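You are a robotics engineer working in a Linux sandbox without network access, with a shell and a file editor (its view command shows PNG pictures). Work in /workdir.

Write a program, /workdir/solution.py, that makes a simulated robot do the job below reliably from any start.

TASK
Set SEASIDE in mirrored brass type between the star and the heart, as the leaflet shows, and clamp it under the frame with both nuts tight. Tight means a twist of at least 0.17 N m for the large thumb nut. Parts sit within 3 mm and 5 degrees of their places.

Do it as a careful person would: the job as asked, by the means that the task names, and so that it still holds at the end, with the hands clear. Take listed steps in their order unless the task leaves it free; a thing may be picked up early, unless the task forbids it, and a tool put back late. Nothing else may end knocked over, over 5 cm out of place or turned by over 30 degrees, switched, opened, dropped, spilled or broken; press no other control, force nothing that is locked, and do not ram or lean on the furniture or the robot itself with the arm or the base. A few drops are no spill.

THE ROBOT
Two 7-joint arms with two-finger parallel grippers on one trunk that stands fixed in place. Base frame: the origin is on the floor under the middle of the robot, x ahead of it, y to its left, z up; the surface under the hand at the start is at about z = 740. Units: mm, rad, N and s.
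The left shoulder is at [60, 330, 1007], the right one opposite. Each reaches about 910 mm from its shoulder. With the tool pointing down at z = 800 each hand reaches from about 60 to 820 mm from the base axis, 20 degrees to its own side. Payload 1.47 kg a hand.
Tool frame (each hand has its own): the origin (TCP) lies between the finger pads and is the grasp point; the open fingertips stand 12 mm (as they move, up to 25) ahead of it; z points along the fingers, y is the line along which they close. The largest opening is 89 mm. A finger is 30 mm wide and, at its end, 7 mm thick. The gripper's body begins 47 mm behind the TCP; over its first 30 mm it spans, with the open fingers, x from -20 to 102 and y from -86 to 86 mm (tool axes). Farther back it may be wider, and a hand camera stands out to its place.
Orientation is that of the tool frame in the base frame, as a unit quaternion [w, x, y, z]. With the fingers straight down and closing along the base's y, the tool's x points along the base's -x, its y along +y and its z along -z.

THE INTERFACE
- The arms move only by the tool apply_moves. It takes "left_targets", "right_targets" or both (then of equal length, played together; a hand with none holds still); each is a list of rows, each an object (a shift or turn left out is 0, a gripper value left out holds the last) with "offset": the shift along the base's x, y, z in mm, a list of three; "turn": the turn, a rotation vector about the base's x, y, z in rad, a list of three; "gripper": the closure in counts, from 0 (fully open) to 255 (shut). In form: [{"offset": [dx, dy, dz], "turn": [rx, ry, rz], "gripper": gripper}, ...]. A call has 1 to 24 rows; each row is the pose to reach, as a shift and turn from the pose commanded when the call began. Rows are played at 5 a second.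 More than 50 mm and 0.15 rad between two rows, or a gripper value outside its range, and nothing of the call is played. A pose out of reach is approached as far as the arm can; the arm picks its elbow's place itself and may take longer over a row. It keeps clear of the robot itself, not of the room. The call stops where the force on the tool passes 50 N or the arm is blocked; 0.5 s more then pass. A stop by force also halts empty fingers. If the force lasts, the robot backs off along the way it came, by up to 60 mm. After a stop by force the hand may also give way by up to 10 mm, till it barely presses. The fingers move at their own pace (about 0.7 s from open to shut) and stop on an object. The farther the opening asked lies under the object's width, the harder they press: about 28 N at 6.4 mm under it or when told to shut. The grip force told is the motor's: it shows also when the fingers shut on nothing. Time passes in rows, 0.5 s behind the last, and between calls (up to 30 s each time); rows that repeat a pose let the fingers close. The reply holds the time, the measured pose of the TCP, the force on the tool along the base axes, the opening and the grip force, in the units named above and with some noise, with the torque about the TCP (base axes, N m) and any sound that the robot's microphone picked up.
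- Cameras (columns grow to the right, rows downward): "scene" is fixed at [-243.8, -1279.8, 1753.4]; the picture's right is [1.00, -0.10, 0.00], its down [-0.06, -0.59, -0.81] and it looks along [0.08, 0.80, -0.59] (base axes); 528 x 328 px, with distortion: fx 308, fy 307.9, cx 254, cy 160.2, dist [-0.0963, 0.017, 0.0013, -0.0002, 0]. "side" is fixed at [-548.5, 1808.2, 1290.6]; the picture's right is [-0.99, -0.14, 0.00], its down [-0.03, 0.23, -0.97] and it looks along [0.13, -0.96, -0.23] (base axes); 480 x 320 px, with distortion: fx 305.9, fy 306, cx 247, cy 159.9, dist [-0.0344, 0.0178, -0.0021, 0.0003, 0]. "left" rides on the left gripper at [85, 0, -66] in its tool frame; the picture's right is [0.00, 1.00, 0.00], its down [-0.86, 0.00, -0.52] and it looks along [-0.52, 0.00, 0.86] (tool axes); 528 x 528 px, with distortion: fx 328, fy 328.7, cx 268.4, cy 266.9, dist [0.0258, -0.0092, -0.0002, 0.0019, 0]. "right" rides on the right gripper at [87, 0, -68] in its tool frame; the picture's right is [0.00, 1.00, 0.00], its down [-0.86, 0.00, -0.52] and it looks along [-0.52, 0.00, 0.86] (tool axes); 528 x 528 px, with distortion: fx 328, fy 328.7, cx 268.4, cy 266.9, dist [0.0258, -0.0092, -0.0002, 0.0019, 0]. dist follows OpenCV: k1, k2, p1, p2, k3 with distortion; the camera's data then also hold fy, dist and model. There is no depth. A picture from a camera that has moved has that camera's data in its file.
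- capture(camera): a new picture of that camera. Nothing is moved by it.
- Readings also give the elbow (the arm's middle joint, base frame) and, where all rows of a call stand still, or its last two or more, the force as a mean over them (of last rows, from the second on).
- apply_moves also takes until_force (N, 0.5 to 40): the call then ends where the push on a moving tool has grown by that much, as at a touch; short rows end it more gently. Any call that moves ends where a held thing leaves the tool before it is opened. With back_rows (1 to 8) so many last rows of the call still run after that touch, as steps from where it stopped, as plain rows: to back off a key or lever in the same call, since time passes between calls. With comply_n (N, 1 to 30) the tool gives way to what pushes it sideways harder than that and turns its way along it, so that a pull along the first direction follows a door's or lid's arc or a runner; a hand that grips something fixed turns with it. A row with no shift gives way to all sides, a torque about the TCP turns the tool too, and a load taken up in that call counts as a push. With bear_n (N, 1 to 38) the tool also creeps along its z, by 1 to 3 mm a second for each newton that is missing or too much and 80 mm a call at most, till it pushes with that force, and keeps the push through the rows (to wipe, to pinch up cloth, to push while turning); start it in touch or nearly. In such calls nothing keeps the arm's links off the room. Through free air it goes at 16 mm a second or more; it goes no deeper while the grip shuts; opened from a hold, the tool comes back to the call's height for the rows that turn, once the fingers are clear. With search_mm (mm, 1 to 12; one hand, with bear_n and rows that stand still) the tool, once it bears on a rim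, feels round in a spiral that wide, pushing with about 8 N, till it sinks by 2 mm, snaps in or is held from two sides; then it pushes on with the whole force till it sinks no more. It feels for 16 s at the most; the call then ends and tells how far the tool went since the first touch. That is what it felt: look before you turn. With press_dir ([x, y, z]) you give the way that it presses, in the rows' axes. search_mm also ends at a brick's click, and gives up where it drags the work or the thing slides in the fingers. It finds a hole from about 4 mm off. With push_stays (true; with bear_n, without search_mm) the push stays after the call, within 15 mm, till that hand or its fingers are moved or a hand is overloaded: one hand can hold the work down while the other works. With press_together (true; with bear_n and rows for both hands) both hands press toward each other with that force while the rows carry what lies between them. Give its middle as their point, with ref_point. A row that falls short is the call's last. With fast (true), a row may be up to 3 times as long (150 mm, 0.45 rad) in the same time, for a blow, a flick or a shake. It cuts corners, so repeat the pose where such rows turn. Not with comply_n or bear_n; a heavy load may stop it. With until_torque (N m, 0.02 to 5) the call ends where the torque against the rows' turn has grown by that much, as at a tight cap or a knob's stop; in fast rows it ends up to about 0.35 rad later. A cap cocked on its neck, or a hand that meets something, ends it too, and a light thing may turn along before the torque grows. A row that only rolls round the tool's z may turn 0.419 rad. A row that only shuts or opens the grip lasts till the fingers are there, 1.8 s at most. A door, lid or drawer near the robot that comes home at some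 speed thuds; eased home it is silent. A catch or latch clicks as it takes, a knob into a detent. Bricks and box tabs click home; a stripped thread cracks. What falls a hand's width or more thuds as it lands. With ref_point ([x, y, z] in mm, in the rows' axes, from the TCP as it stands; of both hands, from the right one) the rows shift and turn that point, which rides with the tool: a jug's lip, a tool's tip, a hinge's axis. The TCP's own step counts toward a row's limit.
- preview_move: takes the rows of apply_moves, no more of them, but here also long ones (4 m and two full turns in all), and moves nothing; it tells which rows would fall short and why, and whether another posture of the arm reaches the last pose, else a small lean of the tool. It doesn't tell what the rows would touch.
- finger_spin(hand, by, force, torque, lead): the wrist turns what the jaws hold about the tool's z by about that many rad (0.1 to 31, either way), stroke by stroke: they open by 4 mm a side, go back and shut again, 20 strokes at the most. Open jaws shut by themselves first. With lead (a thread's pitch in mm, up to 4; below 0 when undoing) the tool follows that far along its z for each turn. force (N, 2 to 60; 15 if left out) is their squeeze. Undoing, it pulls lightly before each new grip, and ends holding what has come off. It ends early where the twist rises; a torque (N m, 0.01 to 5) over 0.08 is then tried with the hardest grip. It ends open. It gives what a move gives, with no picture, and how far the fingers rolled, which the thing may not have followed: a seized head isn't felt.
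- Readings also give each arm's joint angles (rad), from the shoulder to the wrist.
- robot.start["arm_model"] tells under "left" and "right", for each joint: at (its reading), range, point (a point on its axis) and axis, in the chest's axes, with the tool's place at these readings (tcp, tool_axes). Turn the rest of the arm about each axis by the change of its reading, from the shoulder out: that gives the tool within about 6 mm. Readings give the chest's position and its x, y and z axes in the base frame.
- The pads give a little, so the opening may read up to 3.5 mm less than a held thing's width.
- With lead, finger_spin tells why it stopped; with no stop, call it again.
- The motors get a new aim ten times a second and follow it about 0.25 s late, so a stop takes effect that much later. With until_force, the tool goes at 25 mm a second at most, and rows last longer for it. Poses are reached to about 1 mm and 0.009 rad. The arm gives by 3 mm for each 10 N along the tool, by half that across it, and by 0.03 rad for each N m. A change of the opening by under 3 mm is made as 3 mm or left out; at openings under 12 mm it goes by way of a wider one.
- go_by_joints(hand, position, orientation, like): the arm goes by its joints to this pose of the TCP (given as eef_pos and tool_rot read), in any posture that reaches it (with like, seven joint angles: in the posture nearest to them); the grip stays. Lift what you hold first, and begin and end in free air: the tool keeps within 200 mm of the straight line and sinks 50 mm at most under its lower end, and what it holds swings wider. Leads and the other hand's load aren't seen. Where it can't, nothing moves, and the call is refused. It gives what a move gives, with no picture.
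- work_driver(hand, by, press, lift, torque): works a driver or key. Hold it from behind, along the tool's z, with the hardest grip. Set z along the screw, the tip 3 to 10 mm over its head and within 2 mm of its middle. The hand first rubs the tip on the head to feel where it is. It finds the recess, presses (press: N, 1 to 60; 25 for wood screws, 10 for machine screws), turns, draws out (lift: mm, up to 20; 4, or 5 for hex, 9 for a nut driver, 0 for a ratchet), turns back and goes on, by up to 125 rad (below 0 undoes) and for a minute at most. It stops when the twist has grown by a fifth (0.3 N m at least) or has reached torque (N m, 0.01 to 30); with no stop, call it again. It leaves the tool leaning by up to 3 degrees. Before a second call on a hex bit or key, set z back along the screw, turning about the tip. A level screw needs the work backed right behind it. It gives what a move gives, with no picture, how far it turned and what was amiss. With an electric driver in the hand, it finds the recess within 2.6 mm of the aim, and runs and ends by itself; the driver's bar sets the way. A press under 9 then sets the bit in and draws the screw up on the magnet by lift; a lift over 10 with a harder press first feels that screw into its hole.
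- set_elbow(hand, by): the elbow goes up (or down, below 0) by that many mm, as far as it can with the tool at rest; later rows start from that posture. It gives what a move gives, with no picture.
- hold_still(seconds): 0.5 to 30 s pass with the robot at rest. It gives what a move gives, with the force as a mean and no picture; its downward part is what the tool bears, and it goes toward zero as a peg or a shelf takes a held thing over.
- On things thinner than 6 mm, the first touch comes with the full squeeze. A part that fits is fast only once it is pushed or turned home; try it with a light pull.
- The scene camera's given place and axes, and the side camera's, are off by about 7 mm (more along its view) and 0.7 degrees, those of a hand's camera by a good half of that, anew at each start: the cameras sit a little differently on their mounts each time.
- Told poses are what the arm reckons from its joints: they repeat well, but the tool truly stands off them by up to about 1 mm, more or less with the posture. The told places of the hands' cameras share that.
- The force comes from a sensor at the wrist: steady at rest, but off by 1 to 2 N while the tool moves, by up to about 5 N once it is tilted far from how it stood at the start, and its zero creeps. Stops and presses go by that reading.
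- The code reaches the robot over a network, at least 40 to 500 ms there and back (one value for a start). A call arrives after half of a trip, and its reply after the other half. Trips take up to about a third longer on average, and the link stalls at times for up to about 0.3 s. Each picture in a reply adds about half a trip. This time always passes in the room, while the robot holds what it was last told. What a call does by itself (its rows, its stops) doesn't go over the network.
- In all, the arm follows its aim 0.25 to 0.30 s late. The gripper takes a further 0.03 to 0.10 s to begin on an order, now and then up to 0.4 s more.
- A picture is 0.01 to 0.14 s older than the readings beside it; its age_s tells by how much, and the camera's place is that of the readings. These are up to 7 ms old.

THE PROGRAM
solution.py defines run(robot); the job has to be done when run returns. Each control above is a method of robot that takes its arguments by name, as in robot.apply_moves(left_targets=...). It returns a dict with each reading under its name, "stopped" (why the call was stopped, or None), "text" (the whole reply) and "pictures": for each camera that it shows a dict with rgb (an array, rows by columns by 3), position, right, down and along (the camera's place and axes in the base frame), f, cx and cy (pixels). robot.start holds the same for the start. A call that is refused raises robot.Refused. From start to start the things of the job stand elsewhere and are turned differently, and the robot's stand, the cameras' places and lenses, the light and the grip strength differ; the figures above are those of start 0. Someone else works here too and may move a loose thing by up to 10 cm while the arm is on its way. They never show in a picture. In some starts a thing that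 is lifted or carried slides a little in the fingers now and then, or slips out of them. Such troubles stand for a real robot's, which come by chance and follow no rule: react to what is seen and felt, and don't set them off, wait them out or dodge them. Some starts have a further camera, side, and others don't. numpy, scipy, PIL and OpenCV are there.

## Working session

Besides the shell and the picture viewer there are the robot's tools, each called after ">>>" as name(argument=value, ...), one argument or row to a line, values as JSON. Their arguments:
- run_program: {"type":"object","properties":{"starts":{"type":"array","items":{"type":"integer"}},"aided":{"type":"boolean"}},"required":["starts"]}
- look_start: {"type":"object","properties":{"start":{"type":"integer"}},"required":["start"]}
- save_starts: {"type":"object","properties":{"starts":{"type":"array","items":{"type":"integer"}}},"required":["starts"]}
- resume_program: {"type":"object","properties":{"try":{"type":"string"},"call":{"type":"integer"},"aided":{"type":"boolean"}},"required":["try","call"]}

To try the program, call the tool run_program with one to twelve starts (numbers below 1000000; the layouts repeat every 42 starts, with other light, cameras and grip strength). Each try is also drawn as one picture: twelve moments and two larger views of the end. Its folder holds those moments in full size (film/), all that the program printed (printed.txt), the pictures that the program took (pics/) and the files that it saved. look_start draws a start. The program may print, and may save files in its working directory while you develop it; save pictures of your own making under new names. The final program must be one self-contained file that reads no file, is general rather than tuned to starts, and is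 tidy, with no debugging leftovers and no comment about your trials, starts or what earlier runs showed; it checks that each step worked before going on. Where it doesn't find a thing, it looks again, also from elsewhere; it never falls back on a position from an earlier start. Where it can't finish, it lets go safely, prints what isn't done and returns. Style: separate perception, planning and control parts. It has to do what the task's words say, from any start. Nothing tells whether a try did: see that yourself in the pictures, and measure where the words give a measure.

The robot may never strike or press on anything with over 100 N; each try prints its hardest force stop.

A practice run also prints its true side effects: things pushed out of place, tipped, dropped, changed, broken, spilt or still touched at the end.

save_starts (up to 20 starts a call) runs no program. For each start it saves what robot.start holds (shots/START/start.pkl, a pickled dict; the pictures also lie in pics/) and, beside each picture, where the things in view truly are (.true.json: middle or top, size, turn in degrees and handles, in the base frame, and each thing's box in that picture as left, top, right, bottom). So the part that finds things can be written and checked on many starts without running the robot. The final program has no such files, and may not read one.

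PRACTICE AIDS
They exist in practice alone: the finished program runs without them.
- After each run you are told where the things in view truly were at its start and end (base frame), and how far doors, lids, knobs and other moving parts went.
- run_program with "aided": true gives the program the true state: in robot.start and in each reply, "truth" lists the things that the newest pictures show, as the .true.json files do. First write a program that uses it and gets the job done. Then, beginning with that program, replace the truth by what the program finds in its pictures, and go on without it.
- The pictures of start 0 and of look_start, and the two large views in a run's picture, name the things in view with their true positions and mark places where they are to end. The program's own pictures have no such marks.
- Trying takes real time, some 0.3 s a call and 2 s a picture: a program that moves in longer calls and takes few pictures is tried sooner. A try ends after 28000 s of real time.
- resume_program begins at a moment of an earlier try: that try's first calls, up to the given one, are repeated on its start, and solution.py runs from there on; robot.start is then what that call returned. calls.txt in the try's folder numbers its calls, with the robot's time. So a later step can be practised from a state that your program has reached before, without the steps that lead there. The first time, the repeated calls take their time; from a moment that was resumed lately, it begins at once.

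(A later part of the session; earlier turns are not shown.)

```bash
cd /workdir/dev; ls; wc -l src/*; cat build.sh; ls /workdir/runs | tail -5; ls /workdir/shots | wc -l
```

```text
ang.py
base.py
build.sh
cal1.pkl
cal1.py
cal2.pkl
cal3.pkl
cal4.pkl
e1.py
e2.py
e3.py
e4.py
e5.py
e6.py
e7.py
ed.py
end.py
faults.py
glyphs.pkl
hf.py
last.py
lib.py
margins.py
mont.py
plan_all.py
py
rec.py
resume.sh
sm.sh
src
t1.py
t10.py
t11.py
t12.py
t13.py
t14.py
t15.py
t16.py
t17.py
t18.py
t19.py
t2.py
t20.py
t21.py
t22.py
t23.py
t24.py
t25.py
t26.py
t27.py
t28.py
t29.py
t3.py
t4.py
t5.py
t6.py
t7.py
t8.py
t9.py
tr.sh
vis.py
   97 src/a_geometry.py
  114 src/b_parts.py
  190 src/c_camera.py
  113 src/d_glyphs.py
  318 src/e_things.py
  137 src/f_bench.py
  277 src/g_planning.py
  192 src/h_control.py
  544 src/i_job.py
 1982 total
#!/bin/bash
# build.sh [extra.py] : development build;  build.sh final : the deliverable
cd /workdir/dev
if [ "$1" = final ]; then cat src/*.py | grep -vE '^\s*(note|tag)\(' > ../solution.py; else cat src/*.py $1 rec.py > ../solution.py; fi
python3 -m py_compile ../solution.py && wc -l ../solution.py; rm -rf ../__pycache__
047_start353
049_start351
049_start352
049_start393
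049_start394
206
```

```bash
cd /workdir/dev; cat lib.py; cat src/a_*.py src/b_*.py
```

```text
import glob,pickle,time,sys
for f in sorted(glob.glob('/workdir/dev/src/*.py')): exec(compile(open(f).read(),f,'exec'))
np.set_printoptions(precision=2,suppress=True,linewidth=200)
def toolpose(st,h):
    T=shift(*st[h+'_eef_pos']); q=st[h+'_tool_rot']; T[:3,:3]=Rotation.from_quat([*q[1:],q[0]]).as_matrix(); return T
def gname(n): return n.split()[1].upper() if n.startswith('letter') else n.split()[0]
def mont(ims,cols,out='/tmp/m.png'):
    h=max(i.shape[0] for i in ims); w=max(i.shape[1] for i in ims); rows=(len(ims)+cols-1)//cols
    M=np.zeros((rows*h,cols*w,3),np.uint8)
    for k,i in enumerate(ims):
        if i.ndim==2: i=np.dstack([i]*3)
        M[k//cols*h:k//cols*h+i.shape[0],k%cols*w:k%cols*w+i.shape[1]]=np.clip(i,0,255)
    cv2.imwrite(out,M[...,::-1])
def label(im,t,y=12):
    im=np.ascontiguousarray(np.clip(im,0,255).astype(np.uint8)); cv2.putText(im,t,(2,y),0,0.4,(255,0,0),1); return im
from scipy.optimize import least_squares
def rundir(run): return sorted(glob.glob(f'/workdir/runs/{run}*'))[0]
def snaps(run): return pickle.load(open(rundir(run)+'/snap.pkl','rb'))
def load(run,base=None):
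    """base: the run whose calibration is used (for resumed runs)"""
    L=pickle.load(open(rundir(run)+'/log.pkl','rb')); V={}; st=L[0]['reply']; cal={'left':[],'right':[]}
    if base: C={v.side:v.camera for v in load(base).values()}
    else: C={h:Camera(st['pictures'][h],toolpose(st,h)) for h in cal}
    for e in L[1:]:
        r=e['reply']
        if e['name']!='capture': st=r; continue
        for h,p in r['pictures'].items():
            v=View(p,C[h],toolpose(st,h),st[h+'_gripper_width']); V[e['n']]=v; v.tags=e.get('tags',[]); v.truth=r.get('truth'); v.n=e['n']; v.side=h
            if v.opening>88.3 and len(cal[h])<2: cal[h].append(v)
    for h in cal:
        if cal[h] and not base: calibrate(cal[h])
    return V
def P(T): 
    return None if T is None else '<%.2f %.2f %.2f|%.2f %.2f %.2f>'%(*T[:3,3],*np.degrees(Rotation.from_matrix(T[:3,:3]).as_euler('xyz')))
def overlay(v,pts,box,k=3,img=None,col=(255,0,0)):
    x0,y0,x1,y1=box; im=cv2.resize((v.rgb if img is None else img)[y0:y1,x0:x1],None,fx=k,fy=k,interpolation=cv2.INTER_CUBIC); im=np.ascontiguousarray(np.clip(im,0,255).astype(np.uint8))
    if im.ndim==2: im=np.ascontiguousarray(np.dstack([im]*3))
    for u in v.pixels(pts).reshape(-1,2): cv2.circle(im,(int(round((u[0]-x0+.5)*k-.5)),int(round((u[1]-y0+.5)*k-.5))),0,col,-1)
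    return im
NOTES=[]
def note(*a): NOTES.append(a)
def tag(*a): pass
class FakeRobot:
    Refused=RuntimeError
def des(o,robot=None):
    if isinstance(o,tuple) and len(o) and isinstance(o[0],str) and o[0]=='@robot': return robot
    if isinstance(o,tuple) and len(o) and isinstance(o[0],str) and o[0]=='@obj':
        x=object.__new__(globals()[o[1]]); vars(x).update(des(o[2],robot))
        if o[1]=='Job': x.arms=(x.left,x.right)
        return x
    if isinstance(o,dict): return {k:des(v,robot) for k,v in o.items()}
    if isinstance(o,(list,tuple,set)): return type(o)(des(v,robot) for v in o)
    return o
def job_at(run,n):
    S=snaps(run); return des(S[min(S,key=lambda k:abs(k-n))])
import json,os
def start_of(n): return pickle.load(open(f'/workdir/shots/{n}/start.pkl','rb'))
def truth_of(n):
    T={}
    for f in glob.glob(f'/workdir/shots/{n}/pics/*.true.json'):
        j=json.load(open(f)); j=j if isinstance(j,list) else j.get('things',j)
        for t in j: T[(t['name'],tuple(t.get('centre',())))]=t
    return list(T.values())
def load_pics(run,upto=10**9,opening=89.0):
    """views of an unaided run, from its pictures alone (opening assumed)"""
    d=rundir(run); st=start_of(int(d.split('start')[-1])); V={}; cal={'left':[],'right':[]}
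    C={h:Camera(st['pictures'][h],toolpose(st,h)) for h in cal}
    for f in sorted(glob.glob(d+'/pics/*_left.json')+glob.glob(d+'/pics/*_right.json'),key=lambda s:int(os.path.basename(s).split('_')[0])):
        n,h=os.path.basename(f)[:-5].split('_'); n=int(n)
        if n==0 or n>upto: continue
        j=json.load(open(f)); pose=shift(*j['position']); pose[:3,:3]=Rotation.from_matrix(np.column_stack([j['right'],j['down'],j['along']])).as_matrix()
        j['rgb']=cv2.imread(f[:-4]+'png')[...,::-1]
        v=View(j,C[h],pose@inv(C[h].told_mount),opening); v.n=n; v.side=h; V[n]=v
        if len(cal[h])<2: cal[h].append(v)
    for h in cal: calibrate(cal[h])
    return V
"""Sets SEASIDE in mirrored brass type and clamps it under the frame.

The holder is slid to where both hands reach it.  The left hand sets the nine types from
one end of the row to the other, then the right hand lays the frame over them and screws
down the two thumb nuts.  Units are mm, rad and N; poses are 4 x 4 matrices.
"""
from contextlib import suppress
from dataclasses import dataclass, replace
from functools import cached_property, lru_cache

import cv2
import numpy as np
from numpy import pi, radians
from numpy.linalg import inv, norm
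from scipy.spatial.transform import Rotation


# ======================================================================================
# Geometry
# ======================================================================================

def shift(x=0.0, y=0.0, z=0.0):
    pose = np.eye(4)
    pose[:3, 3] = x, y, z
    return pose


def turn(x=0.0, y=0.0, z=0.0):
    pose = np.eye(4)
    pose[:3, :3] = cv2.Rodrigues(np.array([x, y, z], float))[0]
    return pose


def nudge(six):
    """A pose from three shifts and a rotation vector."""
    return shift(*six[:3]) @ turn(*six[3:6])


def level(x, y, z, yaw=0.0):
    return shift(x, y, z) @ turn(z=yaw)


def at_height(pose, z):
    return shift(z=z - pose[2, 3]) @ pose


def placed(pose, points):
    return np.asarray(points, float) @ pose[:3, :3].T + pose[:3, 3]


def yaw_of(pose):
    return np.arctan2(pose[1, 0], pose[0, 0])


def tilt_of(pose):
    return np.arccos(np.clip(pose[2, 2], -1, 1))


def wrap(angle, period=2 * pi):
    return (angle + period / 2) % period - period / 2


def turn_between(first, second):
    """Rotation vector, in base axes, that takes the first pose to the second."""
    return Rotation.from_matrix(second[:3, :3] @ first[:3, :3].T).as_rotvec()


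def apart(first, second):
    """Horizontal distance between two poses."""
    return norm(first[:2, 3] - second[:2, 3])


def are_near(first, second, distance, angle):
    return apart(first, second) < distance and norm(turn_between(first, second)) < angle


def sheet(width, height, step):
    """Points of a raster in the xy plane, centred on the origin, x along its columns."""
    def axis(length):
        half = round(length / 2 / step)
        return np.arange(-half, half + 1) * step
    x, y = np.meshgrid(axis(width), axis(height))
    return np.stack([x, y, np.zeros_like(x)], -1)


def distance_to_lines(lines, points):
    points = points[..., :2]
    nearest = np.full(points.shape[:-1], np.inf)
    for line in lines:
        line = np.array(line, float)
        for a, b in zip(line[:-1], line[1:]):
            share = np.clip((points - a) @ (b - a) / ((b - a) @ (b - a)), 0, 1)
            nearest = np.minimum(nearest, norm(points - a - share[..., None] * (b - a), axis=-1))
    return nearest


DOWN = turn(y=pi)


# ======================================================================================
# The parts.  Each has its origin in the middle of its underside.
# ======================================================================================

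TABLE_Z = 740.0
BOARD_Z = 747.3
WORK_X = 400.0      # the holder is worked on at this distance, straight ahead of the robot

ROW = ('heart', 'E', 'D', 'I', 'S', 'A', 'E', 'S', 'star')   # left to right, seen from FRONT
HALF_TURN_GLYPHS = ('S', 'I')
TYPE_HEIGHT = 24.7
TYPE_FACE_Z = 22.95
TYPE_FOOT_Z = 7.0
TYPE_BODY = 18.0
TYPE_FOOT = 26.0

HOLDER_SIZE = (252.0, 52.0)
RIM_SIZE = (248.0, 36.0)
POCKET_PITCH = 21.2
POCKET_Z = 13.3
RIM_Z = 20.0
STUD_X = 112.0
STUD_Z = 40.0

FRAME_SIZE = (250.0, 44.0)
FRAME_WINDOW = (189.0, 20.0)
FRAME_HEIGHT = 6.0
FRAME_SEAT_Z = POCKET_Z + TYPE_FOOT_Z

NUT_WIDTH = 25.0
NUT_BORE = 6.0
NUT_HEIGHT = 21.0
NUT_SHANK = (14.0, 12.0)    # width and height
NUT_SEAT_Z = FRAME_SEAT_Z + FRAME_HEIGHT
THREAD_PITCH = 1.0
THREAD_TURNS = 6

STROKE = 1.23
LETTERS = {
    'S': [[(-4.2, 4.2), (-2, 6), (2, 6), (4.2, 4.2), (4.2, 2), (-4.2, -2), (-4.2, -4.2),
           (-2, -6), (2, -6), (4.2, -4.2)]],
    'E': [[(-4.1, 6), (4.1, 6), (4.1, -6), (-4.1, -6)], [(4.1, 0), (-2.5, 0)]],
    'F': [[(-4.1, 6), (4.1, 6), (4.1, -6)], [(4.1, 0), (-2.5, 0)]],
    'I': [[(-2.56, 6), (2.56, 6)], [(0, 6), (0, -6)], [(-2.56, -6), (2.56, -6)]],
    'T': [[(-5, 6), (5, 6)], [(0, 6), (0, -6)]],
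    'A': [[(-5, -6), (0, 6), (5, -6)], [(-3, -2.24), (3, -2.24)]],
    'D': [[(4.4, 6), (4.4, -6), (-0.8, -6), (-4.4, -3), (-4.4, 3), (-0.8, 6), (4.4, 6)]],
    'R': [[(4.2, -6), (4.2, 6), (-1.9, 6), (-4.2, 4.1), (-4.2, 1.9), (-1.9, 0), (4.2, 0)],
          [(-0.4, 0), (-4.2, -6)]],
}
GLYPHS = (*LETTERS, 'star', 'heart')
STAR_MIDDLE = -0.64


def ornament_outline(glyph):
    if glyph == 'star':
        t = np.arange(10) * pi / 5
        radius = np.tile([7.92, 3.64], 5)
        return np.c_[radius * np.sin(t), radius * np.cos(t) + STAR_MIDDLE]
    t = np.linspace(0, 2 * pi, 40, endpoint=False)
    rise = 13 * np.cos(t) - 5 * np.cos(2 * t) - 2 * np.cos(3 * t) - np.cos(4 * t)
    return np.c_[7.15 * np.sin(t) ** 3, 0.438 * rise + 0.92]


def pocket(holder, place):
    return holder @ shift((place - (len(ROW) - 1) / 2) * POCKET_PITCH, 0, POCKET_Z)


@dataclass
class Type:
    glyph: str
    pose: np.ndarray
    score: float


def box(length, width, low, high):
    return np.array([(x * length / 2, y * width / 2, z) for x in (-1, 1) for y in (-1, 1) for z in (low, high)])


def cylinder(width, low, high):
    angles = np.linspace(0, 2 * pi, 20, endpoint=False)
    return np.array([(width / 2 * np.cos(a), width / 2 * np.sin(a), z) for a in angles for z in (low, high)])


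@dataclass
class Shape:
    """A small brass part, as convex pieces."""
    pieces: list
    width: float
    rests: list         # the ways it can come to rest: its tilt toward x, and its turn about its own axis
    dark_face: np.ndarray = None

    def resting(self, tilt, spin):
        """Its pose at such a rest on the plane z = 0, with its middle over the origin."""
        pose = turn(y=tilt) @ turn(z=spin)
        corners = placed(pose, np.vstack(self.pieces))
        low, high = corners.min(0), corners.max(0)
        return shift(*-(low + high)[:2] / 2, -low[2]) @ pose


TYPE_SHAPE = Shape([box(TYPE_BODY, TYPE_BODY, 0, TYPE_FACE_Z), box(TYPE_BODY, TYPE_FOOT, 0, TYPE_FOOT_Z)], TYPE_BODY,
                   radians([(0, 0), (90, 0), (104, 90), (180, 90)]), box(TYPE_BODY, TYPE_BODY, *[TYPE_FACE_Z] * 2))
NUT_SHAPE = Shape([cylinder(NUT_WIDTH, NUT_SHANK[1], NUT_HEIGHT), cylinder(NUT_SHANK[0], 0, NUT_SHANK[1])], NUT_WIDTH,
                  radians([(0, 0), (65, 0), (90, 0), (180, 0)]))


OPEN = 89.0


def fingertip(opening):
    """How far the fingertips stand ahead of the TCP at this opening."""
    return np.sqrt(55 ** 2 - (opening / 2 - 8.985) ** 2) - 30.54
```

```bash
cd /workdir/dev; cat src/c_*.py src/d_*.py
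```

```text
# ======================================================================================
# Perception: cameras
# ======================================================================================

class Camera:
    """A hand camera: its pose on the tool, and how warm and yellow the wooden table looks to it."""

    def __init__(self, picture, tool):
        pose = shift(*picture['position'])
        axes = np.column_stack([picture['right'], picture['down'], picture['along']])
        pose[:3, :3] = Rotation.from_matrix(axes).as_matrix()
        self.mount = self.told_mount = inv(tool) @ pose
        self.wood_warmth = self.wood_yellowness = None


class View:
    """One picture, with the means to go between its pixels and the base frame."""

    def __init__(self, picture, camera, tool, opening):
        self.camera = camera
        self.tool = tool
        self.opening = opening
        self.rgb = picture['rgb'].astype(np.float32)
        self.grey = self.rgb.mean(-1)
        self.warmth = (self.rgb[..., 0] - self.rgb[..., 2]) / (3 * self.grey + 10)
        self.yellowness = (self.rgb[..., 1] - self.rgb[..., 2]) / (3 * self.grey + 10)
        self.focal = np.array([picture['f'], picture.get('fy', picture['f'])])
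        self.centre = np.array([picture['cx'], picture['cy']])
        self.distortion = np.array(picture.get('dist', np.zeros(5)), float)

    @property
    def pose(self):
        return self.tool @ self.camera.mount

    def pixels(self, points, pose=None):
        seen = placed(inv(self.pose if pose is None else pose), points)
        depth = np.maximum(seen[..., 2], 1e-3)
        x, y = (np.clip(seen[..., i] / depth, -1.5, 1.5) for i in (0, 1))
        r = x * x + y * y
        k1, k2, p1, p2, k3 = self.distortion
        gain = 1 + r * (k1 + r * (k2 + r * k3))
        bent = np.stack([x * gain + 2 * p1 * x * y + p2 * (r + 2 * x * x),
                         y * gain + 2 * p2 * x * y + p1 * (r + 2 * y * y)], -1)
        return bent * self.focal + self.centre

    def sample(self, image, points, pose=None):
        at = self.pixels(points, pose).astype(np.float32)
        return cv2.remap(image, at[..., 0], at[..., 1], cv2.INTER_LINEAR, borderMode=cv2.BORDER_REPLICATE)

    def pixel_size(self, point):
        return norm(self.pose[:3, 3] - point, axis=-1) / self.focal[0]

    @cached_property
    def clear(self):
        """One where the picture shows the room, zero at its border and on the fingers."""
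        mask = np.zeros(self.grey.shape, np.float32)
        mask[3:-3, 3:-3] = 1
        inner, tip = self.opening / 2 - 0.7, fingertip(self.opening) + 1.2
        for side in (-1, 1):
            corners = [(x, side * y, z) for x in (-17.5, 17.5)
                       for y, z in ((inner, tip), (inner + 10, tip), (inner, -58), (inner + 32, -58))]
            at = self.pixels(corners, self.camera.mount)
            cv2.fillConvexPoly(mask, cv2.convexHull(at.astype(np.int32)), 0)
        mask[490:] = 0
        return mask

    def silhouette(self, pieces):
        """The pixels that these convex sets of points cover."""
        mask = np.zeros(self.grey.shape, np.uint8)
        for points in pieces:
            cv2.fillConvexPoly(mask, cv2.convexHull(np.int32(8 * self.pixels(points))), 1, shift=3)
        return mask > 0

    def shows(self, points):
        at = np.clip(np.round(self.pixels(points)).astype(int), 0, np.array(self.grey.shape[::-1]) - 1)
        return self.clear[at[..., 1], at[..., 0]] > 0


@dataclass
class Edges:
    """Points on a part's edges, with the way each edge runs and the side that is lighter."""
    points: np.ndarray
    along: np.ndarray
    lighter: np.ndarray

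    @classmethod
    def of(cls, segments, step):
        """From straight edges, each given as (start, end, way to the lighter side)."""
        rows = []
        for start, end, lighter in np.array(segments, float):
            length = norm(end - start)
            rows += [(point, (end - start) / length, lighter)
                     for point in np.linspace(start, end, max(2, int(length / step) + 1))]
        return cls(*np.array(rows).swapaxes(0, 1))

    def __add__(self, other):
        return Edges(*(np.vstack(pair) for pair in zip(vars(self).values(), vars(other).values())))

    def only(self, chosen):
        return Edges(self.points[chosen], self.along[chosen], self.lighter[chosen])

    def contrast(self, view, image, camera_pose):
        light, dark = view.sample(image, [self.points + side * self.lighter for side in (0.6, -0.6)], camera_pose)
        return np.mean((light - dark) / (light + dark + 20))

    def clearest(self, view, poses):
        return max(poses, key=lambda pose: self.contrast(view, view.grey, inv(pose) @ view.pose))

    def seek(self, view, image, camera_pose, reach):
        """Searches the image across each edge.  Gives pixels, normals and step heights."""
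        at = view.pixels(self.points, camera_pose)
        along = view.pixels(self.points + 0.2 * self.along, camera_pose) - at
        along /= norm(along, axis=1, keepdims=True) + 1e-9
        normal = along[:, ::-1] * (-1, 1)
        lighter = view.pixels(self.points + 0.2 * self.lighter, camera_pose) - at
        normal *= np.where((normal * lighter).sum(1) < 0, -1, 1)[:, None]
        steps = np.arange(-reach - 1.5, reach + 1.51, 0.25)
        profile = 0
        for side in (-1, 0, 1):
            line = (at + side * along)[:, None] + steps[:, None] * normal[:, None]
            line = line.astype(np.float32)
            profile = profile + cv2.remap(image, line[..., 0], line[..., 1], cv2.INTER_CUBIC) / 3
        rise = profile[:, 6:] - profile[:, :-6]
        best = rise[:, 3:-3].argmax(1) + 3
        before, peak, after = (rise[np.arange(len(best)), best + k] for k in (-2, 0, 2))
        fine = 0.5 * np.clip(0.5 * (before - after) / np.minimum(before - 2 * peak + after, -1e-6), -1, 1)
        return at + (steps[best + 3] + fine)[:, None] * normal, normal, peak

    def fit(self, view, image, camera_pose, count, reaches):
        """Adjusts so many values, of about unit spread, till the edges lie on steps in the image.

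        camera_pose gives the camera's pose in the edges' frame for such values.  Returns the
        values, and for each point whether it found its edge.
        """
        values = np.zeros(count + 1)    # the last one is how far blur moves all the edges
        for reach in reaches:
            found, normal, height = self.seek(view, image, camera_pose(values[:-1]), reach)
            strong = height > 0.25 * np.percentile(height, 75)

            def misfit(trial):
                at = view.pixels(self.points, camera_pose(trial[:-1]))
                return ((at - found) * normal).sum(1) + 0.4 * np.tanh(trial[-1] / 2)

            for tolerance in reach * np.array([1, 0.5, 0.3, 0.2, 0.2]):
                error = misfit(values)
                slopes = np.array([misfit(values + step) - error for step in 0.01 * np.eye(count + 1)]) / 0.01
                weighted = slopes * strong / (1 + (error / tolerance) ** 2) * 400 / len(error)
                values -= np.linalg.solve(weighted @ slopes.T + np.eye(count + 1), weighted @ error + values)
        return values[:-1], strong & (np.abs(misfit(values)) < 1.0)


FINGER_OUTLINE = [((11, 43.42, 8.95), (-11, 43.42, 8.95), (0, 0, 1)),
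                  ((-12.12, 43.42, 7), (-12.12, 43.42, -18), (-1, 0, 0)),
                  ((16, 51.33, 7), (16, 51.33, -1), (0, 1, 0)),
                  ((16, 47.7, 9.61), (16, 50.5, 9.61), (0, 0, 1)),
                  ((12, 55.22, -4), (12, 55.32, -18), (0, 1, 0))]


def wood_colour(views):
    """The table's warmth and yellowness, from the lighter half of what isn't overexposed in the pictures' tops."""
    pixels = np.vstack([np.dstack([v.grey, v.warmth, v.yellowness])[:200][v.rgb[:200].max(-1) < 240] for v in views])
    return np.median(pixels[pixels[:, 0] > np.median(pixels[:, 0]), 1:], 0)


def calibrate(views):
    """Finds the camera's true place from the outline of the open fingers in its pictures.

    Returns the share of that outline that was found.
    """
    view = views[-1]
    camera = view.camera
    mount = camera.told_mount
    lightest = np.max([cv2.GaussianBlur(v.grey, (0, 0), 0.5) for v in views], 0)
    edges = Edges.of([*FINGER_OUTLINE, *(np.array(FINGER_OUTLINE) * (1, -1, 1))], 0.8)
    spread = np.array([3, 3, 6, 0.006, 0.006, 0.006])
    steps = [shift(x, y, z) for x in np.arange(-5, 5.1) for y in np.arange(-6, 6.1) for z in np.arange(-18, 18.1, 2)]
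    start = max(steps, key=lambda step: edges.contrast(view, lightest, mount @ step))
    values, found = edges.fit(view, lightest, lambda v: mount @ start @ nudge(v * spread), 6, (6, 3, 2))
    camera.mount = mount @ start @ nudge(values * spread)
    camera.wood_warmth, camera.wood_yellowness = wood_colour(views)
    return found.mean()


def top_view(view, image, z, step):
    """What a picture shows of the work area in the plane at z, zero where it shows nothing."""
    points = placed(shift(530, 0, z), sheet(720, 1400, step))
    shown = view.shows(points)
    return points, view.sample(image, points) * shown, shown


# ======================================================================================
# Perception: types
# ======================================================================================

@lru_cache(None)
def glyph_raster(glyph, blur):
    """The raised strokes of a glyph on a raster of 0.1 mm, blurred by that many mm."""
    points = sheet(26, 26, 0.1)
    if glyph in LETTERS:
        image = np.clip((STROKE - distance_to_lines(LETTERS[glyph], points)) / 0.1 + 0.5, 0, 1)
    else:
        image = np.zeros(points.shape[:2], np.uint8)
        corners = np.round((ornament_outline(glyph) + 13) * 160).astype(np.int32)
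        cv2.fillPoly(image, [corners], 1, shift=4)
    return cv2.GaussianBlur(image.astype(np.float32), (0, 0), blur * 10)


def glyph_image(glyph, points, blur):
    at = ((points[..., :2] + 13) * 10).astype(np.float32)
    return cv2.remap(glyph_raster(glyph, round(blur, 1)), at[..., 0], at[..., 1], cv2.INTER_LINEAR)


@lru_cache(None)
def glyph_bank():
    """Every glyph at every turn, as unit templates on a disc, on a raster of 1 mm."""
    points = sheet(18, 18, 1.0)
    disc = norm(points, axis=-1) < 9.3
    labels = [(glyph, yaw) for glyph in GLYPHS for yaw in radians(np.arange(0, 360, 12))]
    bank = np.array([glyph_image(glyph, placed(turn(z=-yaw), points), 0.8)[disc]
                     for glyph, yaw in labels])
    bank -= bank.mean(1, keepdims=True)
    return labels, bank / norm(bank, axis=1, keepdims=True), disc


def fit_glyph(view, glyph, pose):
    """Slides and turns a type in the plane of its glyph till that matches the picture."""
    step = 0.4
    points = sheet(16.8, 16.8, step)
    blur = np.clip(0.2 + 0.6 * view.pixel_size(pose[:3, 3]), 0.3, 1.2)
    model = glyph_image(glyph, points, blur)
    along_y, along_x = np.gradient(model, step)
    x, y = points[..., 0], points[..., 1]
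    used = (glyph_image(glyph, points, 0.9) > 0.06) | (np.hypot(x, y) < 7.2)
    terms = np.stack([model, along_x, along_y, x * along_y - y * along_x,
                      np.ones_like(x), x * model, y * model], -1)[used]
    solver = np.linalg.pinv(terms)
    for _ in range(12):
        seen = view.sample(view.rgb[..., 1], placed(pose, points + (0, 0, TYPE_HEIGHT)))[used]
        weights = solver @ seen
        if weights[0] < 3:
            return Type(glyph, pose, 0.0)
        dx, dy, dyaw = np.clip(-weights[1:4] / weights[0], (-1, -1, -0.15), (1, 1, 0.15))
        pose = pose @ level(dx, dy, 0, dyaw)
        if np.hypot(dx, dy) + 6 * abs(dyaw) < 0.01:
            break
    return Type(glyph, pose, np.corrcoef(seen, model[used])[0, 1])


def face_colours(view, found):
    """The colours where the dark square face round this glyph has to lie."""
    points = sheet(16.4, 16.4, 0.4)
    rim = (np.abs(points).max(-1) > 5.5) & (glyph_image(found.glyph, points, 0.9) < 0.02)
    return view.sample(view.rgb, placed(found.pose, points + (0, 0, TYPE_FACE_Z)))[rim]


def is_type(view, found):
    corners = placed(found.pose, sheet(17, 17, 8.5) + (0, 0, TYPE_HEIGHT))
    red, _, blue = np.median(face_colours(view, found), 0)
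    return found.score > 0.87 and red < 2 * blue + 8 and view.shows(corners).all()


def square_star(view, star):
    """Of the five turns that fit a star, the one in which its square face fits too."""
    def unevenness(found):
        colours = face_colours(view, found)
        return np.mean(np.abs(colours - np.median(colours, 0)))
    middle = shift(y=STAR_MIDDLE)
    return min((Type('star', star.pose @ middle @ turn(z=k * 2 * pi / 5) @ inv(middle), star.score)
                for k in range(5)), key=unevenness)


def find_types(view, floor_z):
    """The upright types in a picture, taken to stand at this height."""
    labels, bank, disc = glyph_bank()
    points, green, shown = top_view(view, view.rgb[..., 1], floor_z + TYPE_HEIGHT, 1.0)
    windows = np.lib.stride_tricks.sliding_window_view(np.pad(green, 9), disc.shape)
    strokes = cv2.morphologyEx(green, cv2.MORPH_TOPHAT, np.ones((13, 13), np.uint8))
    darkest = cv2.erode(green, np.ones((13, 13), np.uint8))
    promising = cv2.blur(strokes, (11, 11)) > 0.15 * darkest + 4
    near = view.pixel_size(points) < 1.5
    rows, columns = np.nonzero(promising & near & (cv2.erode(shown.astype(np.uint8), np.ones((13, 13))) > 0))
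    scores, best = np.zeros((2, *points.shape[:2]), np.float32)
    for part in np.array_split(np.arange(len(rows)), len(rows) // 8000 + 1):
        patches = windows[rows[part], columns[part]][:, disc]
        patches -= patches.mean(1, keepdims=True)
        match = patches @ bank.T / (norm(patches, axis=1, keepdims=True) + 1e-3)
        scores[rows[part], columns[part]] = match.max(1, initial=0)
        best[rows[part], columns[part]] = match.argmax(1)
    peaks = (scores > 0.62) & (scores == cv2.dilate(scores, np.ones((19, 19), np.uint8)))
    types = []
    for row, column in zip(*np.nonzero(peaks)):
        x, y, _ = points[row, column]
        match = (bank @ windows[row, column][disc]).reshape(len(GLYPHS), -1)
        guesses = [labels[k] for k in np.argsort(-match.ravel())[:6]]
        found = max((fit_glyph(view, glyph, level(x, y, floor_z, yaw)) for glyph, yaw in guesses),
                    key=lambda t: t.score)
        if found.glyph == 'star':
            found = square_star(view, found)
        if is_type(view, found):
            types.append(found)
    return types
```

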